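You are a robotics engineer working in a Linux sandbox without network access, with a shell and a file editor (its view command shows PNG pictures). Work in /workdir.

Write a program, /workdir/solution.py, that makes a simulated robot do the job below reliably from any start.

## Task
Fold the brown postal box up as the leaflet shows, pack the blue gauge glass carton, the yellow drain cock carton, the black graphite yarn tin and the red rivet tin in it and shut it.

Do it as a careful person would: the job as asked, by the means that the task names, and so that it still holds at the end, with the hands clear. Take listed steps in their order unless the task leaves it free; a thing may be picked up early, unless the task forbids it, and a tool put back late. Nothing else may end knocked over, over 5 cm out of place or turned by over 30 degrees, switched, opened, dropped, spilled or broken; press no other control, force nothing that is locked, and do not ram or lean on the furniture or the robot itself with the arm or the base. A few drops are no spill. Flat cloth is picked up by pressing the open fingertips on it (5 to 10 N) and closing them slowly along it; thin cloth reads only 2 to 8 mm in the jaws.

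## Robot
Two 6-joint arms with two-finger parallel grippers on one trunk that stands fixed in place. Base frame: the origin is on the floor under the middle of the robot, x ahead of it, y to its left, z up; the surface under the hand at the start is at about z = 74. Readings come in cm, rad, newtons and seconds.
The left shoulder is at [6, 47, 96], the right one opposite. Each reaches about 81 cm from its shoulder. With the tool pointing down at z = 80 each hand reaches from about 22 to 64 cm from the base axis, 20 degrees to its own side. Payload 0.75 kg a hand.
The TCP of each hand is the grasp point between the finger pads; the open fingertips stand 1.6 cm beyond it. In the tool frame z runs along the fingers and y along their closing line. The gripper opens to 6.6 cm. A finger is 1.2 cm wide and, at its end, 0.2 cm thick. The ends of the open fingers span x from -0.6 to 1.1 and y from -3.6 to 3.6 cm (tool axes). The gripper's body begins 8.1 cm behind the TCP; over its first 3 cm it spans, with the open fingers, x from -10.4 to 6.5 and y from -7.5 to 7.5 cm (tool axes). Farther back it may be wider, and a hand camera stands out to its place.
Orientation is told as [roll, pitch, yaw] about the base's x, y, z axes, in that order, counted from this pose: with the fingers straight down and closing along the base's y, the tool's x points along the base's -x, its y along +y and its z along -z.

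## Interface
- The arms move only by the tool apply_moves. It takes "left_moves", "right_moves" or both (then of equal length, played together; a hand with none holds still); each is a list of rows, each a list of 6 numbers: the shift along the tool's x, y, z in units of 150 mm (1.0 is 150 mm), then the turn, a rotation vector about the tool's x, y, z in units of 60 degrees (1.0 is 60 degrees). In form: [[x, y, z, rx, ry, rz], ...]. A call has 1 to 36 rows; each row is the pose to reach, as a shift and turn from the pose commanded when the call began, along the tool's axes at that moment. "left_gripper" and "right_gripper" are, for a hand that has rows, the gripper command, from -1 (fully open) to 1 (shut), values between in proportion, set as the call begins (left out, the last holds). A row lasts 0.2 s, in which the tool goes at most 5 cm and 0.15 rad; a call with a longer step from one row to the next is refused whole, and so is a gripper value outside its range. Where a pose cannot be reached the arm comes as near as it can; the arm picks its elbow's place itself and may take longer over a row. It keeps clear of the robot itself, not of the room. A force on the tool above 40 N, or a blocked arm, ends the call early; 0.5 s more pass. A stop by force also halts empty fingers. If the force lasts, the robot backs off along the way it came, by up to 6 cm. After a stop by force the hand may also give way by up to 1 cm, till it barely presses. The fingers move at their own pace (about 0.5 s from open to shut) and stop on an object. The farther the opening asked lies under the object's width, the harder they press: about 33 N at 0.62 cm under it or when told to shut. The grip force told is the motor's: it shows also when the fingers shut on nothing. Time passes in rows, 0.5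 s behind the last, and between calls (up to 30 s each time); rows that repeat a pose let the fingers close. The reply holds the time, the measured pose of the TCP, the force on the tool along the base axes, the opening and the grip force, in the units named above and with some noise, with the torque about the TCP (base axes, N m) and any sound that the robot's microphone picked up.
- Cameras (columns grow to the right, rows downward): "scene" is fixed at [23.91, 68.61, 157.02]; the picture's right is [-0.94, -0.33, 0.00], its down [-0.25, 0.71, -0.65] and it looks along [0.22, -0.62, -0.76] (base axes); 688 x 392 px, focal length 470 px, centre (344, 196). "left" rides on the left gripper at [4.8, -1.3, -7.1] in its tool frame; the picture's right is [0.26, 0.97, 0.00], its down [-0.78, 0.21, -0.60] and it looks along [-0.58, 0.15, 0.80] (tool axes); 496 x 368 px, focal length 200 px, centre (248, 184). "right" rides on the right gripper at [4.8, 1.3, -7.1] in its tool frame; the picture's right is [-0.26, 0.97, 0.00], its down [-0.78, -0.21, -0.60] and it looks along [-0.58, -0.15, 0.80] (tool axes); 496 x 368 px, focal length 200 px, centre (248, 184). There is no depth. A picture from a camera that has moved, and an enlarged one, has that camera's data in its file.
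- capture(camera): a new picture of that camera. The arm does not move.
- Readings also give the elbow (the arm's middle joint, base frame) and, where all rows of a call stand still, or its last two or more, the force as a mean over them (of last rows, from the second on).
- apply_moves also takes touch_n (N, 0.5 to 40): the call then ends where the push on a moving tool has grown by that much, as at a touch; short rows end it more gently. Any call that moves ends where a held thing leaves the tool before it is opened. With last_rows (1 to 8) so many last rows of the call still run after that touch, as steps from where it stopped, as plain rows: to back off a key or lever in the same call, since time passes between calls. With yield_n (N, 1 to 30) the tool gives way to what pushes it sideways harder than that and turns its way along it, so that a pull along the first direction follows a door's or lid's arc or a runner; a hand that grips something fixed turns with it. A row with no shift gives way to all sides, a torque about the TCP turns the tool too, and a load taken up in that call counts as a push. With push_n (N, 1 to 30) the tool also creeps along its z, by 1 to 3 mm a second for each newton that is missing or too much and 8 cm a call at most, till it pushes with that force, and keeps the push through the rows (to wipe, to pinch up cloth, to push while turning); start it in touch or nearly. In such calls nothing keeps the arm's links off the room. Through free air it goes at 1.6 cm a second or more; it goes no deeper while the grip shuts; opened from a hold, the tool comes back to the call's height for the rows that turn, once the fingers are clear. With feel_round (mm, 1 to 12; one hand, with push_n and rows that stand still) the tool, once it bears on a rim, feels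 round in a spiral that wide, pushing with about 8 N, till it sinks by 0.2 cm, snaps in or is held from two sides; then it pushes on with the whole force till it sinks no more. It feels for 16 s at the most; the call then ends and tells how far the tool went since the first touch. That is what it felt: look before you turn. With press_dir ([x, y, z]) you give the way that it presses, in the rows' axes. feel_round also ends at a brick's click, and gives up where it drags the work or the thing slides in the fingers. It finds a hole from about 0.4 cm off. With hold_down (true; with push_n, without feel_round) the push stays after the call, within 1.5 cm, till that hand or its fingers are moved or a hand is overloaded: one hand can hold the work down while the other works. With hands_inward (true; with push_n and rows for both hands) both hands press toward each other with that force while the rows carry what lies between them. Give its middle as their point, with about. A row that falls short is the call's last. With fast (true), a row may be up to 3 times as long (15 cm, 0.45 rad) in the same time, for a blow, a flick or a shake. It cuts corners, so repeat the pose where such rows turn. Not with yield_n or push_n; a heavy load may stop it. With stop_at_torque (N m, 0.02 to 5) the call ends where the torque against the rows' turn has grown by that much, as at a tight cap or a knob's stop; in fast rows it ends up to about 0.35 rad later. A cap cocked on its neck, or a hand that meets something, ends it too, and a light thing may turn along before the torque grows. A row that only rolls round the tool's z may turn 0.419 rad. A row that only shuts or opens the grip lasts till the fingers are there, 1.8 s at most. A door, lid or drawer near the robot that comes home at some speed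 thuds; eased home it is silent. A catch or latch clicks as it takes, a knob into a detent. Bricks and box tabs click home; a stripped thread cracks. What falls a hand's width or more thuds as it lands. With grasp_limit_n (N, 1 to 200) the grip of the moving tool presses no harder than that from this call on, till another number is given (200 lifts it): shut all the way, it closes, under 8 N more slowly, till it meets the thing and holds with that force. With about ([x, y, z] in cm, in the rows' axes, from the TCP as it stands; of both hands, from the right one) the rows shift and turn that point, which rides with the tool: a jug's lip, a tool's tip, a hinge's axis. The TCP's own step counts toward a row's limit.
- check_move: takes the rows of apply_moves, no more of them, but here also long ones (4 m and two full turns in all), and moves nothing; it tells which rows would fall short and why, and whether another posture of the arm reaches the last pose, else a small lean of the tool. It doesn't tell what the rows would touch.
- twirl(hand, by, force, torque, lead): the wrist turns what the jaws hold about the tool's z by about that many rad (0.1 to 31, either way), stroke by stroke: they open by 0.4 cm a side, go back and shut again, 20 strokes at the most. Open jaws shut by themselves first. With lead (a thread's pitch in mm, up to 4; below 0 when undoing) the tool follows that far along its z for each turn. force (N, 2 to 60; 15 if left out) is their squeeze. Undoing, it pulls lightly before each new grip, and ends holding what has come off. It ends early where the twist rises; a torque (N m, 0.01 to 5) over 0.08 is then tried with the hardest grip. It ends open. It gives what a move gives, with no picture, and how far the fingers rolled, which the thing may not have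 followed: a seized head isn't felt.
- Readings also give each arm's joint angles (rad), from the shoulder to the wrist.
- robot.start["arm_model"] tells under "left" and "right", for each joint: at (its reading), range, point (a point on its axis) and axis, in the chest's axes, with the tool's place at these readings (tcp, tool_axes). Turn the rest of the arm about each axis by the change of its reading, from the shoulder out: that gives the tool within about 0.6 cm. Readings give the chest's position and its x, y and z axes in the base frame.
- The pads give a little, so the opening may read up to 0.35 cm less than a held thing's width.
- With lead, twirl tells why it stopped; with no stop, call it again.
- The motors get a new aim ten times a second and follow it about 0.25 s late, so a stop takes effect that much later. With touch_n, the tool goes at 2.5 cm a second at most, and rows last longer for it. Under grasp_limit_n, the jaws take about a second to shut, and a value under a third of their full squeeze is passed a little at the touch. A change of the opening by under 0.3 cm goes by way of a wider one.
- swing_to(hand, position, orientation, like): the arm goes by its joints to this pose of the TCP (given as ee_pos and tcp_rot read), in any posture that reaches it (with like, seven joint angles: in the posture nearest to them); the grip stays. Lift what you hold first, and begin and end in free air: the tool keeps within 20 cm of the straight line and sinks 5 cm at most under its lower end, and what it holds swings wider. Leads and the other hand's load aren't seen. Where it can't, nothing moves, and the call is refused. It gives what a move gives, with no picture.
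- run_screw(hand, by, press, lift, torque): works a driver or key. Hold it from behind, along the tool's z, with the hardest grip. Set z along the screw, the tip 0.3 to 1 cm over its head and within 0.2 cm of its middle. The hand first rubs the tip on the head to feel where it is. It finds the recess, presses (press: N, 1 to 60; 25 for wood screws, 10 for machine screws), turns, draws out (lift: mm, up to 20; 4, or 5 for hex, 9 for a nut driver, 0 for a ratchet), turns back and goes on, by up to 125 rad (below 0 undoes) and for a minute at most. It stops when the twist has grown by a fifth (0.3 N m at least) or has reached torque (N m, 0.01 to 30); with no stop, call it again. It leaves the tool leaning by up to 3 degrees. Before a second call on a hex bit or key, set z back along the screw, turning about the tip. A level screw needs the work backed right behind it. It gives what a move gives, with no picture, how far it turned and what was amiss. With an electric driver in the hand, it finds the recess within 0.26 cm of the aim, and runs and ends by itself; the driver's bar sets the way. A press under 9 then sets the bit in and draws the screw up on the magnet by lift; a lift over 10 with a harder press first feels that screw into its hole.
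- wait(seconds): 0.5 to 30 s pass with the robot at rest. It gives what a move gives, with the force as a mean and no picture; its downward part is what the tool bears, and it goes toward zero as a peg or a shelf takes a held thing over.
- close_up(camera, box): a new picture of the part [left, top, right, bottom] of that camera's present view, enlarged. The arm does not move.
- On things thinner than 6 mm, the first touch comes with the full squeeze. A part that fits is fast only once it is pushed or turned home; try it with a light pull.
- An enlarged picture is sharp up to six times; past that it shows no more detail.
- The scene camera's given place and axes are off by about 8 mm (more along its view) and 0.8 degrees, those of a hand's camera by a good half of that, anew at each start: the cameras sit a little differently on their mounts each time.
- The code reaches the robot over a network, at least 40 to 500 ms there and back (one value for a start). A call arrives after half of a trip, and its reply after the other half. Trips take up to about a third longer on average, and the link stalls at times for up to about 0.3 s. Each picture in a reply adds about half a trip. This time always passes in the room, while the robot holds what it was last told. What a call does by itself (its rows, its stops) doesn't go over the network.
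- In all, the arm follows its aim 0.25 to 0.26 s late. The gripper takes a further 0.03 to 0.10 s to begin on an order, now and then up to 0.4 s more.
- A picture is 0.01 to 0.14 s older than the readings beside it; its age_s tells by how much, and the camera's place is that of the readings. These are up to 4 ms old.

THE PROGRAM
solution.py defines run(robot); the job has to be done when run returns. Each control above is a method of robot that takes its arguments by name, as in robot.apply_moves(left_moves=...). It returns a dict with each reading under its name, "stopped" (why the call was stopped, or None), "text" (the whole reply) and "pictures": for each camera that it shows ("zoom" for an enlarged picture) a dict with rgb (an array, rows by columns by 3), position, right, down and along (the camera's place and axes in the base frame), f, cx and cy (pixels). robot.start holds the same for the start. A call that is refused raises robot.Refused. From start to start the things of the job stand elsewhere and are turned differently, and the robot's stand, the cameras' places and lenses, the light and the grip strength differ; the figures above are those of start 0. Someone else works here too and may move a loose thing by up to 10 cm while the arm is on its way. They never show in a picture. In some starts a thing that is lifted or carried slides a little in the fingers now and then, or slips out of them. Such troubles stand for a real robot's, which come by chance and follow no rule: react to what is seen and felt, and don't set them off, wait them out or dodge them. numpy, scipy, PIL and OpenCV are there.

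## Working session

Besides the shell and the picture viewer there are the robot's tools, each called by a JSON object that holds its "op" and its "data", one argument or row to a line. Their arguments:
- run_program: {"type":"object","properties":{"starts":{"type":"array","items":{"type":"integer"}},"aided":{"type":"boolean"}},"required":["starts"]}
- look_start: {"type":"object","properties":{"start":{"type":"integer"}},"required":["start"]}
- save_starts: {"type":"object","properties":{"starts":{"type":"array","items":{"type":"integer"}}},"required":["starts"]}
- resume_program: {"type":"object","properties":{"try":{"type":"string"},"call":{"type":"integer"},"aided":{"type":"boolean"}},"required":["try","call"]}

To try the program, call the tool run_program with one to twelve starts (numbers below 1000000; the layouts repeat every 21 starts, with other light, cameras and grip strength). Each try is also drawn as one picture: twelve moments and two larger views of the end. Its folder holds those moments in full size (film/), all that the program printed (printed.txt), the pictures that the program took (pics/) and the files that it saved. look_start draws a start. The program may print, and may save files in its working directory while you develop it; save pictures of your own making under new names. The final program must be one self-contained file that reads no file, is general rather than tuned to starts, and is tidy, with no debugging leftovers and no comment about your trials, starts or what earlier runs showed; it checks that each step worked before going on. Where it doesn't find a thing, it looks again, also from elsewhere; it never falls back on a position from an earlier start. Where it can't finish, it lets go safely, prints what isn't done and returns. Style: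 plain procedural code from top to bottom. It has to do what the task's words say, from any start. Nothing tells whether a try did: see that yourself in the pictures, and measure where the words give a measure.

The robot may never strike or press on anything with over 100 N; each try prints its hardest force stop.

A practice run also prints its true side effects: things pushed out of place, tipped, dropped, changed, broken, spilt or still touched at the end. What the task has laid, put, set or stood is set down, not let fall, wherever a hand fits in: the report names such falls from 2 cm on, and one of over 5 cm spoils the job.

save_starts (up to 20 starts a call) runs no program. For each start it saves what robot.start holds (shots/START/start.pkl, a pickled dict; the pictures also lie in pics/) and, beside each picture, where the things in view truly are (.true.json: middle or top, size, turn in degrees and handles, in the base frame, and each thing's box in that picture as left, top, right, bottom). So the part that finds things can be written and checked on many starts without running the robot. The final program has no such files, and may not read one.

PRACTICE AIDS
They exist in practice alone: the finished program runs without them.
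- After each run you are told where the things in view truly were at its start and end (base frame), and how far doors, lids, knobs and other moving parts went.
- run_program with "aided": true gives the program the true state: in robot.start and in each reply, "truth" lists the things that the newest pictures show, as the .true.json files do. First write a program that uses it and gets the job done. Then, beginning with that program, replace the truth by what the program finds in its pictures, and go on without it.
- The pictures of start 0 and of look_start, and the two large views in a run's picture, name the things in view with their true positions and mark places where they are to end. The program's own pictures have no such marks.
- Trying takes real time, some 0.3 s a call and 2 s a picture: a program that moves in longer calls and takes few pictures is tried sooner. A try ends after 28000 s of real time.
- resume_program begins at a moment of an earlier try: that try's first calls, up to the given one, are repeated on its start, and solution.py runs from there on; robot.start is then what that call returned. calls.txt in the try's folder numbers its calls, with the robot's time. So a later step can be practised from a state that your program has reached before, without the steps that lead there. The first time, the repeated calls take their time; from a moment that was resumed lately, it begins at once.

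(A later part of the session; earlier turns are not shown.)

```bash
cd /workdir; cat dev/v2/a_model.py dev/v2/b_arms.py
```

```text
import cv2
import numpy as np
from scipy.spatial.transform import Rotation

HANDS = ('left', 'right')
OTHER = {'left': 'right', 'right': 'left'}
SHOULDER = {'left': np.array([6.0, 47.0, 96.0]), 'right': np.array([6.0, -47.0, 96.0])}
X, Y, Z = np.eye(3)
TOOL_DOWN = np.diag([-1.0, 1.0, -1.0])
BENCH = 74.0
CARD = 0.3


def mirrored(points):
    return [(u, -v) for u, v in points]


def both_halves(points):
    return points + mirrored(points)[::-1]


# The blank, flat, in cm: u runs from the front wall to the lid and v to the left.
# name: (parent, point on the crease, way from the crease to the free edge, outline)
SIDE = [(-7.4, 10.16), (-7.4, 14.95), (7.35, 14.95), (7.35, 10.16)]
FRONT_EAR = [(-7.33, 14.79), (-11.35, 14.79), (-13.3, 13.85), (-13.3, 10.47), (-7.33, 10.47)]
BACK_EAR = [(7.33, 14.74), (10.85, 14.74), (12.85, 13.72), (12.85, 10.45), (7.33, 10.45)]
WING = [(13.1, 9.72), (13.25, 10.43), (13.75, 11.23), (14.65, 12.05), (16.0, 12.88), (17.5, 13.61),
        (24.5, 13.61), (26.0, 9.72)]
INNER_WALL = [(-13.14, 9.9), (-17.8, 9.64), (-17.8, 7.35), (-18.3, 7.1), (-18.3, 4.25), (-17.8, 4.0)]
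PANELS = {
    'base': (None, (0, 0), (1, 0), both_halves([(-7.66, 10.16), (7.66, 10.16)])),
    'left side': ('base', (0, 10.16), (0, 1), SIDE),
    'right side': ('base', (0, -10.16), (0, -1), mirrored(SIDE)),
    'left front ear': ('left side', (-7.33, 12.6), (-1, 0), FRONT_EAR),
    'right front ear': ('right side', (-7.33, -12.6), (-1, 0), mirrored(FRONT_EAR)),
    'left back ear': ('left side', (7.33, 12.6), (1, 0), BACK_EAR),
    'right back ear': ('right side', (7.33, -12.6), (1, 0), mirrored(BACK_EAR)),
    'front wall': ('base', (-7.66, 0), (-1, 0), both_halves([(-7.66, 10.25), (-12.47, 10.3)])),
    'wall top': ('front wall', (-12.47, 0), (-1, 0), both_halves([(-12.47, 9.9), (-13.14, 9.9)])),
    'inner wall': ('wall top', (-13.14, 0), (-1, 0), both_halves(INNER_WALL)),
    'back wall': ('base', (7.66, 0), (1, 0), both_halves([(7.66, 10.14), (12.47, 10.12)])),
    'lid': ('back wall', (12.47, 0), (1, 0), both_halves([(12.47, 9.72), (26.72, 9.72)])),
    'left lid wing': ('lid', (20.5, 9.72), (0, 1), WING),
    'right lid wing': ('lid', (20.5, -9.72), (0, -1), mirrored(WING)),
    'tuck flap': ('lid', (26.72, 0), (1, 0), both_halves([(26.72, 9.15), (30.63, 7.97)])),
}

# How far off the readings may be: a camera's shift (cm) and turn (rad), an arm's shift and joint offsets.
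HAND_SPREAD = np.array([0.4, 0.4, 0.6] + [0.008] * 3 + [0.6] * 3 + [0.008, 0.012, 0.001, 0.012, 0.05, 0.05, 0.05])
ERROR_SPREAD = {'left': HAND_SPREAD, 'right': HAND_SPREAD, 'scene': np.array([0.8, 0.8, 1.3] + [0.014] * 3)}

# How far a joint trails its command (rad), and per cm of lever: the friction under load, and the sag.
FRICTION = np.array([2, 0, 0, 0, 3, 3, 3]) * 1e-3
LOAD_FRICTION = np.array([0, 0.25, 0, 0.25, 0, 0, 0]) * 1e-3
SAG = np.array([0, 0.34, 0, 0.25, 0, 0, 0]) * 1e-3

state = {'aim': {}, 'trim': {hand: np.zeros(3) for hand in HANDS}}


# ---------------------------------------------------------------- geometry

def unit(v):
    v = np.asarray(v, float)
    return v / np.linalg.norm(v)


def rotation(vector):
    return cv2.Rodrigues(np.asarray(vector, float))[0]


def turn(axis, degrees):
    return rotation(unit(axis) * np.radians(degrees))


def rotation_vector(R):
    return Rotation.from_matrix(R).as_rotvec()


def sin(degrees):
    return np.sin(np.radians(degrees))


def cos(degrees):
    return np.cos(np.radians(degrees))


def axes(z, x):
    """Tool axes with the fingers along z and the hand camera on the side of x."""
    z = unit(z)
    x = unit(x - z * (x @ z))
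    return np.column_stack([x, np.cross(z, x), z])


def tip_pose(tip, R, y=0.0):
    """The TCP pose that puts a fingertip (y cm off the middle) at tip."""
    return np.asarray(tip, float) - R @ np.array([0.25, y, 1.6]), R


def swung(pose, point, axis, degrees):
    Q = turn(axis, degrees)
    return point + Q @ (pose[0] - point), Q @ pose[1]


def shifted(pose, shift):
    return pose[0] + shift, pose[1]


def steps(start, end, size):
    return np.linspace(start, end, int(np.ceil(abs(end - start) / size)) + 1)[1:]


def box_axes(box):
    """Middle of the box's floor on the bench, and the ways to its back and to its left."""
    return (np.array([box['x'], box['y'], BENCH]), np.array([cos(box['yaw']), sin(box['yaw']), 0]),
            np.array([-sin(box['yaw']), cos(box['yaw']), 0]))


def box_point(box, u, v, w=0.0):
    origin, U, V = box_axes(box)
    return origin + u * U + v * V + w * Z


def moved(box, shift, yaw=0.0):
    return {**box, 'x': box['x'] + shift[0], 'y': box['y'] + shift[1], 'yaw': box['yaw'] + yaw}


def panel_frames(box):
    """For each panel (R, t): the point (u, v, 0) of the flat blank lies at R (u, v, 0) + t."""
    frames = {}
    for name, (parent, point, way, _) in PANELS.items():
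        if parent is None:
            frames[name] = turn(Z, box['yaw']), box_point(box, 0, 0, CARD / 2)
        else:
            R, t = frames[parent]
            point = np.array([*point, 0.0])
            Q = rotation(np.radians(box[name]) * np.array([way[1], -way[0], 0]))
            frames[name] = R @ Q, t + R @ (point - Q @ point)
    return frames


def crease(box, name):
    """A flap's crease: its middle, the way to the free edge when unfolded, the parent's inner normal
    and the axis about which the flap folds."""
    parent, point, way, _ = PANELS[name]
    R, t = panel_frames(box)[parent]
    out, normal = R @ np.array([*way, 0.0]), R[:, 2]
    return R @ np.array([*point, 0.0]) + t, out, normal, np.cross(out, normal)



# ---------------------------------------------------------------- the arms
# Poses are (position, axes) as they truly are. The readings are off by the errors in state['errors'],
# which calibrate() measures: for each camera its shift and turn, and for a hand also its arm's shift
# and the offsets of its joints.

def chain(hand, angles):
    """The TCP's pose at these joint angles, and each joint's place and axis."""
    model = state['arms'][hand]
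    R, t, points, ways = np.eye(3), state['chest'], [], []
    for point, axis, at, angle in zip(model['point'], model['axis'], model['at'], angles):
        points.append(R @ point + t)
        ways.append(R @ axis)
        Q = rotation(axis * (angle - at))
        R, t = R @ Q, t + R @ (point - Q @ point)
    return R @ model['tcp'] + t, R @ model['tool_axes'].T, np.array(points), np.array(ways)


def arm_error(hand, angles, errors):
    """(Q, t): what is read at p lies truly at Q p + t."""
    p0, R0 = chain(hand, angles)[:2]
    p1, R1 = chain(hand, angles + errors[9:])[:2]
    Q = R1 @ R0.T
    return Q, p1 + errors[6:9] - Q @ p0


def joints_for(hand, pose, angles):
    """The joint readings that come nearest to a pose, starting from angles, and whether they reach it."""
    errors, (low, high) = state['errors'][hand], state['arms'][hand]['range'].T
    for _ in range(50):
        p, R, points, ways = chain(hand, angles + errors[9:])
        miss = np.r_[(pose[0] - p - errors[6:9]) / 20, rotation_vector(pose[1] @ R.T)]
        if np.linalg.norm(miss) < 2e-3:
            return angles, True
        J = np.hstack([np.cross(ways, p - points) / 20, ways]).T
        change = J.T @ np.linalg.solve(J @ J.T + 1e-3 * np.eye(6), miss)
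        angles = np.clip(angles + change * min(1, 0.3 / np.abs(change).max()), low * 0.98, high * 0.98)
    return angles, False


def between(start, end, count):
    """So many poses at even steps, the last of them the end."""
    w = rotation_vector(start[1].T @ end[1])
    return [(start[0] + (end[0] - start[0]) * share, start[1] @ rotation(w * share))
            for share in np.arange(1, count + 1) / count]


def along(poses, step, angle):
    """The poses, with as many between them as keep each step and turn this small."""
    path = poses[:1]
    for start, end in zip(poses, poses[1:]):
        size = max(np.linalg.norm(end[0] - start[0]) / step, np.linalg.norm(rotation_vector(start[1].T @ end[1])) / angle)
        path += between(start, end, max(1, int(np.ceil(size - 1e-6))))
    return path


def posture_for(hand, poses):
    """The joint readings at the first pose from which the arm follows the rest best, and whether it can."""
    way = poses[0][0] - SHOULDER[hand]
    waist = np.arctan2(way[1], way[0]) * state['arms'][hand]['axis'][0, 2]
    choices = []
    for forearm, roll in ((0, 0), (0, -2), (0, 2), (1.5, -2), (1.5, 1), (-1.5, 2), (-1.5, -1)):
        first = angles = joints_for(hand, poses[0], np.array([waist, 0.4, 0, 1.7, forearm, 1.0, roll]))[0]
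        misses = 0
        for pose in along(poses, 6, 0.4):
            angles, reached = joints_for(hand, pose, angles)
            misses += not reached
        choices.append((misses, abs(first[4]), list(first)))
        if misses == 0 and abs(first[4]) < 1.6:
            break
    misses, _, first = min(choices)
    return np.array(first), misses == 0


def as_read(hand, pose, angles):
    Q, t = arm_error(hand, angles, state['errors'][hand])
    return Q.T @ (pose[0] - t), Q.T @ pose[1]


def joints(hand):
    return np.array(state['reading'][hand + '_joint angles'])


def measured(hand):
    reading = state['reading']
    Q, t = arm_error(hand, joints(hand), state['errors'][hand])
    R = Rotation.from_euler('xyz', reading[hand + '_tcp_rot']).as_matrix() @ TOOL_DOWN
    return Q @ reading[hand + '_ee_pos'] + t, Q @ R


def fingertip(hand, y=0.0):
    p, R = measured(hand)
    return p + R @ [0.25, y, 1.6]


def opening(hand):
    return state['reading'][hand + '_gripper_width']


def note(reply):
    state['reading'] = reply
    dev_note(reply)  #DEV
    return reply['stopped'] or ('out of reach' if 'out of reach' in reply['text'] else None)


def command_for(hand, pose, angles, drift):
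    """The command that brings the soft joints to this pose: it leads each joint by its friction, the way it
    has been moving (drift, -1 to 1), and lifts shoulder and elbow by their sag."""
    p0, R0, points, ways = chain(hand, angles)
    lever = np.cross(ways, p0 - points)[:, 2]
    p1, R1 = chain(hand, angles + (FRICTION + LOAD_FRICTION * np.abs(lever)) * drift + SAG * lever)[:2]
    p, R = as_read(hand, pose, angles)
    return p + p1 - p0 + state['trim'][hand], R1 @ R0.T @ R


def take_up(hand):
    """After a stop the hand is commanded to where it stands."""
    pose = measured(hand)
    state['aim'][hand] = {'command': as_read(hand, pose, joints(hand)), 'drift': np.zeros(7)}
    state[hand] = pose


def aims_along(hand, path):
    aims, drift, angles = [], state['aim'][hand]['drift'], joints_for(hand, state[hand], joints(hand))[0]
    for pose in path:
        last, (angles, reached) = angles, joints_for(hand, pose, angles)
        drift = np.clip(drift + np.clip((angles - last) * 100, -1, 1), -1, 1)
        aims.append({'pose': pose, 'command': command_for(hand, pose, angles, drift), 'drift': drift})
        dev_row(hand, pose, angles, reached)  #DEV
    return aims


def play(paths, **options):
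    """Take each hand through its poses, one a row. Returns why the arms were stopped, or None."""
    aims = {hand: aims_along(hand, path) for hand, path in paths.items()}
    for first in range(0, max(map(len, paths.values())), 36):
        for hand in paths:
            (p0, R0), part = state['aim'][hand]['command'], aims[hand][first:first + 36]
            options[hand + '_moves'] = [np.r_[R0.T @ (p - p0) / 15, rotation_vector(R0.T @ R) * 3 / np.pi].tolist()
                                        for p, R in (aim['command'] for aim in part)]
            state[hand], state['aim'][hand] = part[-1]['pose'], part[-1]
        stopped = note(state['robot'].apply_moves(**options))
        for hand in paths:
            goal = state[hand]  #DEV
            if stopped:
                take_up(hand)
            dev_moved(hand, goal, options)  #DEV
        if stopped:
            return stopped
    return None


def move(hand, poses, step=3.5, width=None, hold=0, angle=0.115, other=None, **options):
    """Take a hand through the poses in straight lines, and the other hand to its pose if one is given."""
    paths = {hand: along([state[hand]] + ([poses] if isinstance(poses, tuple) else poses), step, angle)[1:]}
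    if other is not None:
        paths[OTHER[hand]] = between(state[OTHER[hand]], other, len(paths[hand]))
    if width is not None:
        options[hand + '_gripper'] = float(np.clip(1 - width / 3.3, -1, 1))
    return play({hand: path + path[-1:] * hold for hand, path in paths.items()}, **options)


def swing(hand, pose, then=()):
    """Go by the joints to a pose in free air, in a posture that suits the poses to come."""
    angles, fine = posture_for(hand, [pose, *then])
    if not fine: log('  !! no posture', hand, pose[0])  #DEV
    drift, state['trim'][hand] = np.clip((angles - joints(hand)) * 50, -1, 1), np.zeros(3)
    p, R = command_for(hand, pose, angles, drift)
    orientation = Rotation.from_matrix(R @ TOOL_DOWN).as_euler('xyz')
    note(state['robot'].swing_to(hand=hand, position=p.tolist(), orientation=orientation.tolist(), like=angles.tolist()))
    state[hand], state['aim'][hand] = pose, {'command': (p, R), 'drift': drift}
    dev_moved(hand, pose, {})  #DEV


def grip(hand, width, rows=4):
    move(hand, state[hand], width=width, hold=rows - 1)


def push(hand, way, force, rows, path=None, **options):
    """Creep along way till the hand pushes with that force, and keep that up along the path."""
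    way = as_read(hand, state[hand], joints(hand))[1].T @ way
    return move(hand, path or state[hand], hold=rows, push_n=force, press_dir=way.tolist(), **options)


def trim(hand):
    """The hand stands in free air: from now on aim off by as much as it misses its place."""
    state['trim'][hand] = np.clip(state['trim'][hand] + state[hand][0] - measured(hand)[0], -2.5, 2.5)


def lean_for(hand, tip, way, least=0.0, reach=56.5):
    """The least lean of the fingers toward way, in degrees, with which the wrist is within reach."""
    for lean in np.arange(least, 66, 2.0):
        wrist = tip - 21.6 * (sin(lean) * way - cos(lean) * Z)
        if np.linalg.norm(wrist - SHOULDER[hand]) < reach:
            break
    return lean
```

```bash
cd /workdir; cat dev/v2/c_vision.py
```

```text
# ---------------------------------------------------------------- seeing

def view_of(camera, picture):
    """A picture with its maps of what looks like card and what like the bench."""
    red, green, blue = cv2.split(np.asarray(picture['rgb'], np.float32))
    warm = (red - green) / (red + green + 30)
    yellow = (green - blue) / (green + blue + 30)
    view = {'camera': camera, 'f': picture['f'], 'centre': np.array([picture['cx'], picture['cy']]),
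            'read': (np.array(picture['position']), np.column_stack([picture[k] for k in ('right', 'down', 'along')])),
            'angles': joints(camera) if camera in HANDS else None, 'rgb': picture['rgb'], 'red': red,
            'card': ramp(warm, 0.02, 0.07) * ramp(warm, 0.27, 0.22) * ramp(red, 35, 55) * ramp(yellow, 0, 0.03),
            'bench': ramp(warm, -0.02, -0.07)}
    return placed(view, state['errors'][camera])


def ramp(values, zero, one):
    return np.clip((values - zero) / (one - zero), 0, 1)


def placed(view, errors):
    """The view with its camera where these errors put it."""
    eye, C = view['read']
    eye, C = eye + C @ errors[:3], C @ rotation(errors[3:6])
    if len(errors) > 6:
        Q, t = arm_error(view['camera'], view['angles'], errors)
        eye, C = Q @ eye + t, Q @ C
    return {**view, 'eye': eye, 'axes': C}


def look(camera):
    reply = state['robot'].capture(camera=camera)
    dev_look(camera, reply)  #DEV
    return view_of(camera, reply['pictures'][camera])


def project(view, points):
    seen = (points - view['eye']) @ view['axes']
    return view['centre'] + view['f'] * seen[..., :2] / np.maximum(seen[..., 2:], 1.0)


def sample(image, pixels):
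    pixels = np.clip(pixels - 0.5, -5, 3000).astype(np.float32)
    values = cv2.remap(image, pixels[..., 0], pixels[..., 1], cv2.INTER_LINEAR)
    return values.reshape(pixels.shape[:-1])


def edge_samples():
    """Points along the panels' outlines: the panel's number, the point and the way out of the panel;
    and a map of the flat blank that holds the panels' numbers."""
    samples, chart = [], np.full((700, 1100), -1, np.int16)
    for number, (_, _, _, corners) in enumerate(PANELS.values()):
        corners = np.array(corners, np.float32)
        cv2.fillPoly(chart, [np.round(corners * 20 + (400, 350)).astype(np.int32)], number)
        sense = np.sign(cv2.contourArea(corners, True))
        for a, b in zip(corners, np.roll(corners, -1, axis=0)):
            length = np.linalg.norm(b - a)
            way = (b - a) / length
            samples += [[number, *(a + way * d), 0, sense * way[1], -sense * way[0], 0]
                        for d in np.arange(0.4, length - 0.35, 0.8)]
    samples = np.array(samples)
    return samples[:, 0].astype(int), samples[:, 1:4], samples[:, 4:], chart


EDGE_PANEL, EDGE_POINT, EDGE_WAY, CHART = edge_samples()


def first_hit(frames, eye, points):
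    """How far along the ray from the eye to each point (1 is the point) the box is met first."""
    nearest = np.full(len(points), np.inf)
    for number, (R, t) in enumerate(frames.values()):
        start, ways = (eye - t) @ R, (points - eye) @ R
        share = -start[2] / (ways[:, 2] + 1e-9)
        cell = np.clip((start[:2] + share[:, None] * ways[:, :2]) * 20 + (400.5, 350.5), 0, (1099, 699)).astype(int)
        hit = (CHART[cell[:, 1], cell[:, 0]] == number) & (share > 0)
        nearest[hit] = np.minimum(nearest[hit], share[hit])
    return nearest


def edges_of(box, eye):
    """The edge samples on the panels' faces toward the eye, their ways out, and the faces' normals."""
    frames = panel_frames(box)
    R, t = (np.array(part)[EDGE_PANEL] for part in zip(*frames.values()))
    points = np.einsum('nij,nj->ni', R, EDGE_POINT) + t
    normals = R[:, :, 2] * np.sign(np.sum((eye - points) * R[:, :, 2], axis=1))[:, None]
    return points + normals * CARD / 2, np.einsum('nij,nj->ni', R, EDGE_WAY), normals, frames


def silhouette(box, view):
    """The edge samples that have card on one side and none on the other: their numbers, pixels,
    ways out in the picture, and the width of the dark cut edge there."""
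    points, ways, normals, frames = edges_of(box, view['eye'])
    along = np.cross(normals, ways)
    sight = points - view['eye']
    out = np.cross(along, sight)
    out *= (np.sign(np.sum(out * ways, axis=1)) / np.linalg.norm(out, axis=1))[:, None]
    keep = sight @ view['axes'][:, 2] > 4
    keep &= np.sum(out * ways, axis=1) > 0.25
    for distance in (0.35, 0.8):
        keep &= np.isinf(first_hit(frames, view['eye'], points + distance * out))
    pixels = project(view, points)
    tangent = project(view, points + 0.1 * along) - pixels
    across = tangent[:, ::-1] * (1, -1) / (np.linalg.norm(tangent, axis=1, keepdims=True) + 1e-9)
    across *= np.sign(np.sum(across * (project(view, points + 0.1 * out) - pixels), axis=1))[:, None]
    cut = np.maximum(0, np.sum(across * (project(view, points - CARD * normals) - pixels), axis=1))
    return np.flatnonzero(keep), pixels[keep], across[keep], cut[keep]


def match_edges(box, view, reach):
    """Search across the box's outline for the step from card to bench: sample numbers, pixels, ways across."""
    numbers, pixels, across, cut = silhouette(box, view)
    if len(numbers) == 0:
        return numbers, pixels, across
    offsets, way = np.arange(-reach, reach + 0.1, 0.5), across[:, None]
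    lines = pixels[:, None] + offsets[:, None] * way
    drop = sample(view['red'], lines - way) - sample(view['red'], lines + way)
    score = sample(view['card'], lines - 2 * way) * sample(view['bench'], lines + (2.5 + cut[:, None, None]) * way)
    score *= np.maximum(drop, 0) * (1 - 0.3 * (offsets / reach) ** 2)
    near = np.abs(offsets - offsets[score.argmax(axis=1), None]) <= 1.5
    weights = np.maximum(drop, 1e-3) ** 4 * near
    found = score.max(axis=1) > 6
    pixels = pixels + (weights @ offsets / weights.sum(axis=1))[:, None] * across
    return numbers[found], pixels[found], across[found]


def edge_misses(box, view, matches):
    numbers, pixels, across = matches
    return np.sum((project(view, edges_of(box, view['eye'])[0][numbers]) - pixels) * across, axis=1)


def fit(misses, start, spread, scale=1.0, prior=None, rounds=4):
    """Robust least squares: misses (pixels) to zero, the unknowns near prior by about their spread."""
    x, prior = np.array(start, float), start if prior is None else prior
    for _ in range(rounds):
        r = misses(x)
        J = np.column_stack([(misses(x + change) - r) * 1e3 for change in np.diag(spread) * 1e-3])
        weights = 1 / (1 + (r / scale) ** 2) / scale ** 2 / 2
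        x -= spread * np.linalg.solve(J.T @ (J * weights[:, None]) + np.eye(len(x)),
                                      J.T @ (weights * r) + (x - prior) / spread)
    return x


def with_values(box, names, values):
    return {**box, **dict(zip(names, map(float, values)))}


def search_place(box, views, distance, degrees):
    """The place within this distance and turn at which the box's outline fits the views best."""
    shifts = np.arange(-distance, distance + 0.01, 0.75)
    shifts = np.stack(np.meshgrid(shifts, shifts, [0.0]), axis=-1).reshape(-1, 1, 3)
    best = (-1, box)
    for yaw in box['yaw'] + np.arange(-degrees, degrees + 0.01, 2.5):
        turned, score = {**box, 'yaw': yaw}, np.zeros(len(shifts))
        for view in views:
            numbers = silhouette(turned, view)[0][::2]
            if len(numbers):
                points, ways = (part[numbers] for part in edges_of(turned, view['eye'])[:2])
                score += np.sum(sample(view['card'], project(view, points - 0.7 * ways + shifts))
                                * sample(view['bench'], project(view, points + 0.9 * ways + shifts)), axis=1)
        if score.max() > best[0]:
            best = score.max(), moved(turned, shifts[score.argmax(), 0])
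    return best[1]


def refine(box, views, flaps=(), reaches=(1.5, 0.7, 0.4)):
    """Fit the box's place, and the angles of these flaps, to the edges in the views.
    Returns the box and the number of edge points that agree."""
    names = ['x', 'y', 'yaw', *flaps]
    first, spread = np.array([box[name] for name in names]), np.array([2.0, 2.0, 5.0] + [12.0] * len(flaps))
    for reach in reaches:
        pixels = [max(3, reach * view['f'] / np.linalg.norm(box_point(box, 0, 0) - view['eye'])) for view in views]
        matches = [match_edges(box, view, size) for view, size in zip(views, pixels)]

        def misses(values):
            guess = with_values(box, names, values)
            return np.concatenate([edge_misses(guess, view, match) for view, match in zip(views, matches)])

        values = fit(misses, [box[name] for name in names], spread, 2.5 * reach, first, rounds=3)
        box = with_values(box, names, values)
    return box, int(np.sum(np.abs(misses(values)) < 1.5))


def align_view(box, view):
    """Match a picture of an uncalibrated camera to the flat blank."""
    shifts = np.arange(-50, 51, 2.5)
    shifts = np.stack(np.meshgrid(shifts, shifts), axis=-1).reshape(-1, 1, 2)
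    best = (-1, np.zeros(6))
    for roll in np.radians([-7, -3.5, 0, 3.5, 7]):
        _, pixels, across, _ = silhouette(box, placed(view, np.array([0, 0, 0, 0, 0, roll])))
        score = np.sum(sample(view['card'], pixels - 3 * across + shifts)
                       * sample(view['bench'], pixels + 4 * across + shifts), axis=1)
        if score.max() > best[0]:
            right, down = shifts[score.argmax(), 0] / view['f'] / 1.2
            best = score.max(), np.array([0, 0, 0, down, -right, roll])
    errors = best[1]
    for reach in (14, 8, 4, 3):
        matches = match_edges(box, placed(view, errors), reach)
        errors = fit(lambda x: edge_misses(box, placed(view, x), matches), errors,
                     np.array([1.5, 1.5, 1.5, 0.06, 0.06, 0.06]), reach / 4, np.zeros(6))
    return matches


def fit_errors(box, views):
    """Find the errors of cameras and arms, and the flat blank's place, from these views of it.
    Returns the box and, for each view, how many edge points agree."""
    cameras = sorted({view['camera'] for view in views})
    ends = np.cumsum([3] + [len(ERROR_SPREAD[camera]) for camera in cameras])
    spread = np.concatenate([[3, 3, 4]] + [ERROR_SPREAD[camera] for camera in cameras])
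    spread[:3] *= DEV.get('anchor', 1)  #DEV

    def unpack(x):
        errors = dict(zip(cameras, np.split(x, ends)[1:]))
        return with_values(box, ('x', 'y', 'yaw'), x), errors, [placed(view, errors[view['camera']]) for view in views]

    def misses(x):
        guess, _, seen = unpack(x)
        return [edge_misses(guess, view, match) for view, match in zip(seen, matches)]

    matches = [align_view(box, view) for view in views]
    x = first = np.r_[box['x'], box['y'], box['yaw'], np.zeros(ends[-1] - 3)]
    for scale in (12, 3, 1):
        x = fit(lambda x: np.concatenate(misses(x)), x, spread, scale, first, rounds=2)
        if scale < 12:
            guess, errors, seen = unpack(x)
            matches = [match_edges(guess, view, 4) for view in seen]
    state['errors'].update(errors)
    return guess, [int(np.sum(np.abs(part) < 1.2)) for part in misses(x)]
```

```bash
cd /workdir; cat dev/v2/d_steps.py
```

```text
# ---------------------------------------------------------------- steps

class Failed(Exception):
    """A step that could not be done."""


def begin(robot):
    start = robot.start
    state.update(robot=robot, chest=np.array(start['chest position'], float),
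                 arms={hand: {key: np.array(value, float) for key, value in start['arm_model'][hand].items()}
                       for hand in HANDS},
                 errors={camera: np.zeros(len(spread)) for camera, spread in ERROR_SPREAD.items()})
    note(start)
    for hand in HANDS:
        take_up(hand)


def park(hand):
    side = 1 if hand == 'left' else -1
    swing(hand, (np.array([30.0, 56.0, 102.0]) if hand == 'left' else np.array([32.0, -30.0, 98.0]), TOOL_DOWN))


def level(azimuth):
    return np.array([cos(azimuth), sin(azimuth), 0.0])


def leaning(way, lean):
    return sin(lean) * way - cos(lean) * Z


def camera_on(target, R, distance):
    """The pose of a hand with these axes whose camera sees the target just beyond the fingertips."""
    return target - distance * R @ unit([-0.35, 0, 1]) - R @ [4.8, 0, -7.1], R


def view_from(hand, target, azimuth, lean, camera, distance):
    """Look at the target with the fingers leaning toward azimuth, or as near to that as the arm reaches."""
    toward = unit((target - SHOULDER[hand]) * [1, 1, 0])
    for share in np.arange(0, 1.01, 0.1):
        fingers = (1 - share) * leaning(level(azimuth), lean) + share * leaning(toward, 50)
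        pose = camera_on(target, axes(fingers, level(camera)), distance)
        if posture_for(hand, [shifted(pose, 2 * toward)])[1] and pose[0][2] > BENCH + 12:
            swing(hand, pose)
            note(state['robot'].wait(seconds=0.5))
            return [look(hand)]
    return []


def find_blank():
    flat = {'x': 40.0, 'y': 22.0, 'yaw': 0.0, **{name: 0.0 for name in list(PANELS)[1:]}}
    park('left')
    park('right')
    views = [look('scene')]
    return refine(search_place(flat, views, 18, 60), views)


def calibrate(box):
    """Look at the flat blank from many sides, to learn how far the readings of arms and cameras are off."""
    middle = box_point(box, 4, 0)
    views = [look('scene')]
    for azimuth, lean, camera, distance in ((-90, 48, 180, 32), (0, 35, 180, 32), (0, 35, 90, 32), (-90, 15, 90, 32),
                                            (90, 30, 180, 30), (180, 15, 180, 34), (-90, 30, -110, 32), (0, 0, 180, 38)):
        views += view_from('left', middle, azimuth, lean, camera, distance)
    park('left')
    for azimuth, lean, camera, distance in ((90, 50, -90, 36), (90, 45, 180, 34), (60, 20, 180, 36), (90, 25, -20, 36),
                                            (120, 25, -90, 36), (20, 40, -130, 34)):
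        views += view_from('right', box_point(box, 2, -6), azimuth, lean, camera, distance)
    park('right')
    views.append(look('scene'))
    return fit_errors(box, views)


def hold_down(box, u, v, force=16):
    """The right hand presses the card onto the bench at (u, v), and goes on pressing."""
    tip = box_point(box, u, v, CARD)
    way = unit((tip - SHOULDER['right']) * [1, 1, 0])
    pose = tip_pose(tip, axes(leaning(way, lean_for('right', tip, way, least=25)), -way))
    swing('right', shifted(pose, 10 * Z))
    move('right', shifted(pose, 2 * Z), step=2, width=0, hold=1)
    move('right', shifted(state['right'], (pose[0] - measured('right')[0]) - 0.6 * way), step=1.0, hold=1)
    status(f"down {fingertip('right') - tip}", ['right'])  #DEV
    push('right', -Z, force, 7, hold_down=True)
    status(f"hold {fingertip('right') - tip}", ['right'])  #DEV


def let_go(hand='right', rise=16.0):
    """Lift a pressing hand off; its command lies some way under the surface."""
    move(hand, shifted(state[hand], rise * Z), step=2.5)
    swing(hand, measured(hand))


def slide_blank(box, shift):
    """Press a fingertip on the floor of the box and slide it over the bench."""
    pose = tip_pose(box_point(box, 0, 0, CARD), TOOL_DOWN)
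    swing('left', shifted(pose, 9 * Z))
    move('left', shifted(pose, 0.2 * Z), step=1.5, width=0, hold=1)
    push('left', -Z, 4, 5)
    push('left', -Z, 4, 1, [shifted(state['left'], (shift + unit(shift)) * k / 8) for k in range(1, 9)])
    let_go('left', 9)
    return moved(box, shift)


def prise_up(box, u):
    """With the right side held down, a fingertip pushes against the blank's left edge, lifts it by friction
    and bends the left side, so that its edge stays off the bench."""
    _, U, V = box_axes(box)
    R = axes(leaning(-V, 61), -U)
    start = tip_pose(box_point(box, u, 15.8, 0.3), R, 3.3)
    swing('left', shifted(start, 8 * Z))
    move('left', shifted(start, 0.5 * Z), step=1.5, hold=1, width=6.6)
    move('left', shifted(start, -0.9 * Z), step=0.1, touch_n=3)
    gap = (fingertip('left', 3.3) - box_point(box, u, 14.3)) @ V
    move('left', shifted(state['left'], 0.1 * Z - gap * V), step=0.3)
    push('left', -V, 7, 3)
    edge = fingertip('left', 3.3)
    status(f"poke v={(edge - box_point(box, 0, 0)) @ V:.2f} z={edge[2] - BENCH:.2f}", ['left'])  #DEV
    hinge, shift = edge - 25.1 * V, measured('left')[0] - state['left'][0]
    state['left'], aim = shifted(state['left'], shift), state['aim']['left']
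    aim['command'] = shifted(aim['command'], shift)
    touching = state['left']

    def lifted(angle, inward):
        return swung(shifted(touching, -inward * V), hinge, U, angle)

    move('left', [lifted(angle, angle / 30) for angle in np.r_[1:6, 7:32:2]], hold=1)
    status(f"lifted reach {np.linalg.norm(fingertip('left', 3.3) - hinge):.1f}", ['left'])  #DEV
    path = [lifted(angle, inward) for angle, inward in ((26, 0.2), (21, -0.6), (16, -1.4), (11, -2.4))]
    move('left', path + [shifted(path[-1], 5 * V + 3 * Z)], step=2)
    status('released', ['left'])  #DEV


def pinch_pose(box, name, angle, lift, camera, depth=2.6, offset=0.0):
    """The hand's pose with the flap between the jaws at this angle, the fingertips depth cm from its crease
    and the crease lift cm above its place."""
    point, out, normal, axis = crease(box, name)
    way = cos(angle) * out + sin(angle) * normal
    side = axis if axis @ camera > 0 else -axis
    return tip_pose(point + lift * Z + depth * way - offset * side, axes(-way, side))


def holds_card(hand='left'):
    return 0.1 < opening(hand) < 0.6


def raised(box, tilt, angle, lift=0.0):
    """The left hand's pose at the left side when the floor is tilted about its right crease."""
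    _, U, V = box_axes(box)
    return pinch_pose(moved(box, 20.3 * (cos(tilt) - 1) * V), 'left side', angle, 20.3 * sin(tilt) + lift, -U)


def scoop_left_side(box):
    """Slip the lower finger under the left side and pinch it. Returns whether it is in the jaws."""
    _, U, V = box_axes(box)
    R = axes(leaning(-V, 61), -U)
    path = [tip_pose(box_point(box, 0, v, w), R, 3.3) for v, w in ((16.3, 0.85), (13.6, 0.85), (12.6, 1.6), (11.9, 2.4))]
    swing('left', shifted(path[0], 7 * Z))
    move('left', path[0], step=1.5, hold=1, width=6.6)
    move('left', path[1:], step=0.6, hold=1)
    status('around', ['left'])  #DEV
    move('left', raised(box, 11, 29, 0.3), step=0.5, hold=3, width=0)
    status('pinched', ['left'])  #DEV
    return holds_card()


def fold_left_side(box, goal):
    U = box_axes(box)[1]
    push('right', -Z, 12, 3, hold_down=True)
    path = [raised(box, tilt, tilt + 10, -0.2) for tilt in (25, 35, 45, 55, 65, 72)]
    path += [raised(box, tilt, 80) for tilt in (55, 40, 25)]
    move('left', path[:6], step=2, hold=1)
    status('raised', HANDS)  #DEV
    shot('raised', 22)  #DEV
    move('left', path[6:], step=2.5)
    let_go()
    park('right')
    move('left', pinch_pose(box, 'left side', 80, 0.8, -U), step=1)
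    half = {**goal, 'yaw': box['yaw'] * 0.7}
    move('left', [pinch_pose(b, 'left side', 80, 0.8, -box_axes(b)[1]) for b in (half, goal)], step=1.5, angle=0.07)
    status('reposed', ['left'])  #DEV
    over_fold(goal, 'left side', -box_axes(goal)[1], 80)
    release()


def over_fold(box, name, camera, start, end=138):
    """Fold the pinched flap over as far as the gripper's body allows, and let it come back."""
    move('left', [pinch_pose(box, name, a, 0.2, camera) for a in steps(start, end, 7)], hold=1)
    status(f'{name} {end}', ['left'])  #DEV
    move('left', [pinch_pose(box, name, a, 0.2, camera) for a in steps(end, 74, 7)], hold=1)


def squeeze_flat(box, name, last):
    """One fingertip pins the floor while the other, closing toward it, lays the side nearly flat."""
    point, out, _, _ = crease(box, name)
    pin = point - 4.3 * out + CARD / 2 * Z

    def pinning(lean, width):
        R = axes(leaning(out, lean), -box_axes(box)[1])
        return tip_pose(pin, R, -np.sign(R[:, 1] @ out) * width / 2)

    grip('left', 6.6, 2)
    move('left', [shifted(pinning(8, 6.6), 1.5 * Z), shifted(pinning(8, 6.6), 0.2 * Z)], step=0.8, hold=1)
    status('astride', ['left'])  #DEV
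    push('left', -Z, 10, 4)
    push('left', -Z, 20, 2, [shifted(pinning(lean, 6.6), 0.2 * Z) for lean in steps(8, 38, 5)])
    status('leant', ['left'])  #DEV
    for width in steps(6.6, last, 1.1):
        push('left', -Z, 24, 1, shifted(pinning(38, width), 0.2 * Z), width=width)
        status(f'squeezed {width:.1f}', ['left'])  #DEV
    shot('flat')  #DEV
    for width in steps(last, 5.2, 2):
        push('left', -Z, 8, 1, shifted(pinning(38, width), 0.2 * Z), width=width)
    move('left', shifted(pinning(10, 5.2), 9 * Z), step=1.5, width=6.6)
    swing('left', measured('left'))
    status('flattened', ['left'])  #DEV


def release(width=3.5, back=8.0, hand='left'):
    grip(hand, width, 3)
    move(hand, shifted(state[hand], -back * state[hand][1][:, 2]), step=2)
    status('released', [hand])  #DEV


def fold_right_side(box):
    _, U, V = box_axes(box)
    angle = max(40, box['right side'])
    grasp = pinch_pose(box, 'right side', angle, 0.3, -U)
    swing('left', shifted(grasp, -2.5 * V + 9 * Z), [pinch_pose(box, 'right side', a, 0, -U) for a in (40, 90, 138)])
    away = -4.5 * grasp[1][:, 2]
    move('left', [shifted(grasp, away), grasp], step=1.2, hold=1, width=4.0)
    status('around', ['left'])  #DEV
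    grip('left', 0)
    status('pinched', ['left'])  #DEV
    if not holds_card():
        raise Failed('the right side is not in the jaws')
    over_fold(box, 'right side', -U, angle)
    squeeze_flat(true_box(), 'right side', 1.3)


def ear_pose(box, name, angle, out=0.0, side=None):
    """The hand's pose with an ear between the jaws, the fingers coming down along its crease."""
    point, flat, normal, axis = crease({**box, PANELS[name][0]: side} if side else box, name)
    up, way = axis * np.sign(axis[2]), cos(angle) * flat + sin(angle) * normal
    return tip_pose(point + 3.3 * way + (out + 0.5) * up, axes(-up, way))


def fold_ear(box, name, end=152):
    """Roll an ear about its crease. That leans outward meanwhile, so the bench keeps the box from turning along."""
    start = box[name]
    path = [ear_pose(box, name, a, side=72) for a in steps(start, end, 7)]
    take('left', ear_pose(box, name, start), name, path)
    move('left', path, hold=3)
    status(f'{name} {end}', ['left'])  #DEV
    move('left', [ear_pose(box, name, a, side=side) for a, side in ((130, 74), (110, 82), (95, 90), (85, 92))], hold=1)
    release(2.5, 7)


def side_grasp(box, name, u, angle, slant):
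    """The hand's pose with a side between the jaws at u, the fingers slanting so far toward the box's front."""
    _, U, V = box_axes(box)
    point, out, normal, _ = crease(box, name)
    up = cos(angle) * out + sin(angle) * normal
    return tip_pose(point + u * U + 1.8 * up, axes(-cos(slant) * up - sin(slant) * U, -U))


def take(hand, grasp, what, then=(), width=3.2):
    """Come along the fingers to the grasp and pinch the card there."""
    back = -grasp[1][:, 2]
    swing(hand, shifted(grasp, 9 * back), [grasp, *then])
    move(hand, [shifted(grasp, 4 * back), grasp], step=1.3, width=width, hold=1)
    status('around', [hand])  #DEV
    move(hand, grasp, width=0, hold=3)
    if not holds_card(hand):
        raise Failed(f'the {what} is not in the jaws')


def tip_forward(box, goal, name, tilt):
    """Carry the box by an ear to its place and tip it forward there: the bench bends the front wall up."""
    V = box_axes(goal)[2]
    grasp = shifted(ear_pose(goal, name, 88, side=88), 0.3 * Z)
    path = [swung(grasp, crease(goal, 'front wall')[0] + 0.3 * Z, V, -a) for a in np.linspace(0, tilt, 7)]
    take('left', ear_pose(box, name, box[name]), name, path)
    move('left', [shifted(state['left'], 0.3 * Z), grasp], step=1.2, angle=0.06, hold=1)
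    status('placed', ['left'])  #DEV
    move('left', path[1:4], step=2.5, hold=1)
    status('half', ['left'])  #DEV
    move('left', path[4:], step=2.5, hold=1)
    status('tipped', ['left'])  #DEV
    shot('tipped', 22)  #DEV
    move('left', path[-2::-1], step=2.5, hold=1)
    release(2.5, 7)


def go(hand, poses, **options):
    stopped = move(hand, poses, **options)
    if stopped:
        raise Failed(f'the {hand} hand was stopped: {stopped}')


def shove(hand, pose, **options):
    """Go to a pose with card between the jaws that is not meant to stay there."""
    for _ in range(3):
        stopped = move(hand, pose, **options)
        if not stopped or 'left the tool' not in stopped:
            return stopped


def left_hold(box, angle, lift=0.0):
    return shifted(side_grasp(box, 'left side', 3, angle, 22), lift * Z)


def turn_box(box, goal):
    """The left hand takes the box by its left side and slides it round till its front faces the right hand."""
    angle = box['left side']
    path = [left_hold({**goal, 'y': max(box['y'], goal['y'] + 3), 'yaw': yaw}, angle + 4, 0.3)
            for yaw in np.linspace(box['yaw'] + 10, goal['yaw'], 6)] + [left_hold(goal, angle + 4)]
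    take('left', left_hold(box, angle), 'left side', path)
    go('left', [left_hold(box, angle + 4, 0.3)] + path, step=1.3, angle=0.07, hold=1)
    status('turned', ['left'])  #DEV


def roll_front_wall(box):
    """The left hand holds the box; a finger of the right pushes the front wall up and rolls the inner
    wall over the ears; then the jaws squeeze both walls till the tabs drop into their slots."""
    _, U, V = box_axes(box)

    def on_inner_wall(angles, far):
        R, t = panel_frames({**box, **dict(zip(('front wall', 'wall top', 'inner wall'), angles))})['inner wall']
        return R @ [-13.14 - far, 5.5, -CARD / 2] + t

    def pusher(tip, lean, width=0.0):
        R = axes(leaning(U, lean_for('right', tip - width / 2 * U, U, least=lean, reach=57)), V)
        return tip_pose(tip, R, np.sign(R[:, 1] @ U) * (width / 2 + 0.2))

    def at(u, w):
        return box_point(box, u, 5.5, w)

    swing('right', pusher(at(-18.9, 10), 12), [pusher(at(-8, 4), 14)])
    go('right', pusher(at(-18.9, 4), 12), step=1.5, width=0, hold=1)
    trim('right')
    go('right', [pusher(at(u, w), 12) for u, w in ((-18.9, 1.7), (-17.7, 1.7))], step=0.6, hold=1)
    status('first', HANDS)  #DEV
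    go('right', [pusher(at(u, w), 12) for u, w in ((-17.0, 2.6), (-16.0, 4.1), (-14.7, 5.8))], step=0.6, hold=1)
    status('up', HANDS)  #DEV
    go('right', pusher(at(-14.0, 6.6), 12, 5.8), width=5.8, step=1.5, hold=2)
    status('open', HANDS)  #DEV
    box = moved(box, -9 * U)
    go('left', left_hold(box, 78), step=0.8, other=pusher(at(-9.0, 7.5), 10, 5.8), hold=1)
    status('dragged', HANDS)  #DEV
    box = moved(box, 3.5 * V)
    go('left', left_hold(box, 92), angle=0.06, other=pusher(at(-8.6, 7.8), 10, 5.8), hold=1)
    push('left', -Z, 16, 5, hold_down=True)
    status('held', HANDS)  #DEV
    shot('held')  #DEV
    box = true_box()  #DEV
    trim('right')
    go('right', [pusher(on_inner_wall(angles, 3.6), 10, 5.8) for angles in ((88, 15, 10), (90, 30, 20))], step=0.6, hold=1)
    status('bent', HANDS)  #DEV
    shot('bent')  #DEV
    go('right', [pusher(on_inner_wall(angles, 3.5), 14, 5.8) for angles in ((90, 44, 34), (90, 54, 42))], step=0.6, hold=1)
    status('over', HANDS)  #DEV
    shot('over')  #DEV
    for u, w, lean, width in ((-3.6, 4.0, 12, 4.9), (-4.3, 3.4, 6, 3.9), (-4.7, 2.3, 0, 3.0), (-5.6, 2.0, 0, 2.1)):
        shove('right', pusher(at(u, w), lean, width), width=width, step=0.6, hold=1)
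        status(f'down {w}', HANDS)  #DEV
        if w == 3.4: shot('down')  #DEV
    shove('right', pusher(at(-7.1, 2.0), 0), width=0, hold=4)
    status('squeezed', HANDS)  #DEV
    shot('squeezed')  #DEV
```

```bash
cd /workdir; cat dev/v2/y_dev.py dev/v2/e.py; cat runs/060_start10/log.txt; cat dev/mont.py
```

```text
import pickle, os, time
np.set_printoptions(precision=2,suppress=True,linewidth=200)
LOG=open('log.txt','w'); STATES={}; TR={}; DEV={'calls':0,'pics':0}
def log(*a):
    print(*a,file=LOG); LOG.flush()
def short(k): return ''.join(w[0] for w in k.split()) if k!='lid' else k
def dev_note(r):
    DEV['calls']+=1
    seen=[]
    for o in r.get('truth',[]) or []:
        k=o['name'].replace('brown postal box ',''); TR[k]=o; seen.append(k)
    DEV['seen']=seen
def dev_row(hand,pose,angles,reached):
    if not reached: DEV['unreached']=pose[0]
def dev_moved(hand,goal,options):
    r=state['reading']
    if 'unreached' in DEV: log('  !! IK',hand,DEV.pop('unreached'),joints(hand))
    if r['stopped'] and 'touch_n' not in options: log('  !! STOP',hand,f"#{DEV['calls']-1}",r['stopped'][:100])
    p,R=measured(hand); e=np.linalg.norm(p-goal[0]); a=np.degrees(np.linalg.norm(rotation_vector(R.T@goal[1])))
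    if not r['stopped'] and 'push_n' not in options and (e>1.5 or a>5): log(f'  !! short {hand} {p-goal[0]} {a:.0f}deg goal {goal[0]} #{DEV["calls"]-1}')
    odd=[l for l in r['text'].split('\n') if not l.startswith(('left_','right_','clock','chest','left joints','right joints'))]
    if odd and odd!=DEV.get('odd'): log('  text',odd); DEV['odd']=odd
    if 0 and any(w in r['text'].lower() for w in('sound','click','thud')): log('  sound t=',r['clock'],[l for l in r['text'].split('\n') if any(w in l.lower() for w in('sound','click','thud'))])
    keep()
def keep():
    STATES[state['reading']['clock']]=pickle.dumps(({k:v for k,v in state.items() if k not in('robot','reading')},TR,DEV))
def save_states(): pickle.dump(STATES,open('states.pkl','wb'))
def dev_resume(robot,folder):
    st=pickle.load(open(folder+'/states.pkl','rb')); k=min(st,key=lambda c:abs(c-robot.start['clock']))
    a,b,c=pickle.loads(st[k]); state.update(a); TR.update(b); DEV.update(c); STATES.update({c:v for c,v in st.items() if c<=k}); log('resumed',k,robot.start['clock'])
    for h in HANDS:
        if h not in state['aim']: state['aim'][h]={'command':as_read(h,state[h],joints(h)),'drift':np.zeros(7)}
def angles(box=None):
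    if box: return f"{box['x']:.1f} {box['y']:.1f} {box['yaw']:.1f} "+' '.join(f"{short(k)}={box[k]:.0f}" for k in PANELS if abs(box.get(k,0))>1.4)
    return ' '.join(f"{short(k)}={TR[k]['now']:.0f}" for k in PANELS if k in DEV['seen'] and 'now' in TR[k] and abs(TR[k]['now'])>1.4)
def status(tag='',hands=()):
    r=state['reading']; b=TR.get('brown postal box',{})
    s=f"[{tag}] #{DEV['calls']-1} t={r['clock']}"
    if b: s+=f" box={b.get('centre')} {b.get('yaw',-90)+90:.0f}{' tilt=%d'%b['tilt'] if b['tilt'] else ''} {angles()}"
    for h in hands:
        p,R=measured(h); pc,Rc=state[h]
        s+=f" | {h[0]} off={(p-pc).round(1)}{'' if not state['trim'][h].any() else ' trim=%s'%state['trim'][h].round(1)} F={np.array(r.get(h+'_mean force',r[h+'_contact_force'])).round(0)} w={r[h+'_gripper_width']}"
    log(s)
def dev_look(camera,reply,name=None):
    dev_note(reply); DEV['pics']+=1
    pic=reply['pictures'].get(camera) or reply['pictures']['zoom']
    pickle.dump({'pic':pic,'cam':camera,'state':{k:v for k,v in state.items() if k not in('robot','reading')},'reading':{k:v for k,v in state['reading'].items() if k not in('pictures','truth')},'truth':TR,'seen':DEV['seen']},open(f"{name or 'v%02d'%DEV['pics']}.pkl",'wb'))
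    if name: cv2.imwrite(name+'.png',pic['rgb'][...,::-1])
def snap(cam,box=None,name=None):
    rb=state['robot']
    dev_look(cam,rb.close_up(camera=cam,box=[int(b) for b in box]) if box is not None else rb.capture(camera=cam),name)
def scene_zoom(P,half,name=None):
    d=DEV['scenecam']
    u,v=project(d,P); k=half*d['f']/((np.asarray(P)-d['eye'])@d['axes'][:,2])
    return snap('scene',[max(0,u-k*1.75),max(0,v-k),min(688,u+k*1.75),min(392,v+k)],name)
def true_box():
    b=TR['brown postal box']; box={'x':b['centre'][0],'y':b['centre'][1],'yaw':b['yaw']+90}
    for k in PANELS:
        if k!='base': box[k]=TR[k]['now'] if k in TR else 0.0
    if 'front wall' in DEV['seen'] and not b['tilt']:
        a=TR['front wall']['axis']; y=np.degrees(np.arctan2(-a[0],a[1]))
        if abs(y-box['yaw'])<1.2: box['yaw']=(y+box['yaw'])/2
    return box
def shot(name,half=16,u=3,v=0):
    scene_zoom(box_point(true_box(),u,v,4),half,name)
def true_look(lid=False):
    if lid:
        R,t=panel_frames(true_box())['lid']; scene_zoom(R@[22,0,0]+t,9)
    return true_box()
def run(robot):
    if robot.start['clock']>0:
        state['robot']=robot; state['reading']=robot.start; dev_resume(robot,RESUME); dev_note(robot.start); DEV['calls']-=1
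    else:
        begin(robot); DEV['scenecam']={k:v for k,v in view_of('scene',robot.start['pictures']['scene']).items() if k in('eye','axes','f','centre')}
    try: body()
    finally: save_states()
def find(box,flaps=(),u=2,lid=False):
    views=view_from('left',box_point(box,u,0),0,10,180,34)
    tb=true_look(lid)
    try:
        b,n=refine(search_place(box,views,4,10),views,flaps)
        log('   seen',angles(b),n,'| true',angles(tb))
    except Exception as e: log('vision',repr(e))
    state['box']=tb; keep()
    return tb
RESUME='/workdir/runs/058_start10'
def body():
    box=true_box(); _,U,V=box_axes(box)
    def pusher(tip, lean, width=0.0, slant=12):
        for l in np.arange(lean,40,1.0):
            z=unit(sin(l)*U-sin(slant)*V-cos(l)*cos(slant)*Z)
            if np.linalg.norm(tip-width/2*U-21.6*z-SHOULDER['right'])<57.3: break
        R = axes(z, V)
        return tip_pose(tip, R, np.sign(R[:, 1] @ U) * (width / 2 + 0.2))
    def at(u, w):
        return box_point(box, u, 5.5, w)
    for u, w, lean, width in ((-4.1, 2.4, 0, 4.6), (-4.7, 1.5, 0, 4.0), (-5.4, 1.0, 0, 4.0)):
        shove('right', pusher(at(u, w), lean, width), width=width, step=0.6, hold=1)
        status(f'down {w} {state["right"][1][:,2]}', HANDS)  #DEV
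    shove('right', pusher(at(-7.1, 0.9), 0), width=0, hold=4)
    status('squeezed', HANDS); log(state['right'][1][:,2], state['reading']['right_grip_force'])
    shot('squeezed'); snap('right',None,'rc')
    for dz in (0.4,0.8,0):
        shove('right', pusher(at(-7.1, 0.9+dz), 0), width=0, hold=2)
        status('wiggle', HANDS)
    release(3.5, 9,'right')
    park('right')
    grip('left',3); let_go('left',9)
    shot('c'); status('end')
resumed 343.7 343.7
[down 2.4 [ 0.2   0.17 -0.97]] #168 t=345.4 box=[38.3, 15.5, 74.1] 93 ls=91 rs=90 lfe=90 lbe=79 rbe=78 fw=90 wt=99 iw=24 | l off=[ 0.8 -0.1  0.1] F=[-3.  9. 20.] w=0.17 | r off=[-0.4  0.8  0.3] trim=[-0.5  0.4 -0.3] F=[ -7. -17.   7.] w=4.64
  !! STOP right #169 stopped in row 3 (right hand): the held thing left the tool; the commanded pose is now the measured 
  text ['stopped in row 3 (right hand): the held thing left the tool; the commanded pose is now the measured one']
[down 1.5 [ 0.2   0.15 -0.97]] #170 t=348.3 box=[38.3, 15.4, 74.1] 93 ls=91 rs=90 lfe=90 lbe=79 rbe=78 fw=90 wt=98 iw=37 | l off=[ 0.8 -0.1  0.1] F=[-3.  7. 17.] w=0.16 | r off=[-0.6  0.8  0.5] trim=[-0.5  0.4 -0.3] F=[ 5. 14. -5.] w=4.0
  !! short right [-0.7   1.19  0.95] 2deg goal [33.12  7.56 76.37] #171
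[down 1.0 [ 0.2   0.12 -0.97]] #171 t=349.7 box=[38.2, 15.2, 74.1] 92 ls=91 rs=90 lfe=90 lbe=79 rbe=78 fw=90 wt=98 iw=39 | l off=[ 0.7 -0.3  0. ] F=[-1.  6. 19.] w=0.16 | r off=[-0.7  1.2  0.9] trim=[-0.5  0.4 -0.3] F=[ 0.  1. -0.] w=4.0
[squeezed] #172 t=351.5 box=[38.4, 15.5, 74.1] 93 ls=91 rs=90 lfe=90 lbe=79 rbe=78 fw=89 wt=96 iw=63 | l off=[ 0.9 -0.2  0. ] F=[-4.  8. 21.] w=0.17 | r off=[-0.2  0.4  0.7] trim=[-0.5  0.4 -0.3] F=[2. 6. 3.] w=2.04
[ 0.2   0.13 -0.97] 33.1
[wiggle] #175 t=353.6 box=[38.4, 15.5, 74.1] 93 ls=91 rs=90 lbe=79 rbe=78 fw=89 wt=95 iw=65 | l off=[ 0.9 -0.3  0. ] F=[-4.  7. 17.] w=0.17 | r off=[-0.2  0.3  0.3] trim=[-0.5  0.4 -0.3] F=[10. 22. -5.] w=2.02
[wiggle] #176 t=355.0 box=[38.4, 15.3, 74.2] 93 ls=91 rs=90 lbe=79 rbe=78 fw=89 wt=93 iw=68 | l off=[ 0.8 -0.3  0. ] F=[-4.  7. 17.] w=0.17 | r off=[-0.3  0.2 -0.1] trim=[-0.5  0.4 -0.3] F=[ 12.  27. -12.] w=2.01
[wiggle] #177 t=356.4 box=[38.4, 15.3, 74.2] 93 ls=91 rs=90 lbe=79 rbe=78 fw=89 wt=92 iw=69 | l off=[ 0.8 -0.3  0. ] F=[-2.  6. 18.] w=0.17 | r off=[-0.3  0.2  0.8] trim=[-0.5  0.4 -0.3] F=[-2. -5. -0.] w=1.97
[released] #179 t=359.8 box=[38.4, 15.3, 74.1] 93 ls=91 rs=81 lbe=79 rbe=78 fw=52 wt=57 iw=37 | r off=[-0.4  0.7  0.8] trim=[-0.5  0.4 -0.3] F=[10. 21. -4.] w=3.47
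[end] #184 t=366.2 box=[38.4, 15.3, 74.1] 93 ls=70 rs=81 lfe=80 lbe=72 rbe=78 fw=52 wt=57 iw=37
import sys,cv2,os,numpy as np
# usage: mont.py dir cols scale names...
d=sys.argv[1]; cols=int(sys.argv[2]); sc=float(sys.argv[3]); ims=[]
for n in sys.argv[4:]:
    if not os.path.exists(f"{d}/{n}.png"): continue
    im=cv2.imread(f"{d}/{n}.png")
    if im is None: continue
    im=(255*(im/255.)**0.75).astype('uint8')
    im=cv2.resize(im,None,fx=sc,fy=sc,interpolation=cv2.INTER_AREA)
    cv2.putText(im,n,(4,14),0,0.5,(0,255,255),1); ims.append(im)
H=max(i.shape[0] for i in ims); W=max(i.shape[1] for i in ims)
ims=[cv2.copyMakeBorder(i,0,H-i.shape[0],0,W-i.shape[1],0) for i in ims]
while len(ims)%cols: ims.append(ims[0]*0)
cv2.imwrite('/tmp/m.png',np.vstack([np.hstack(ims[i:i+cols]) for i in range(0,len(ims),cols)]))
```

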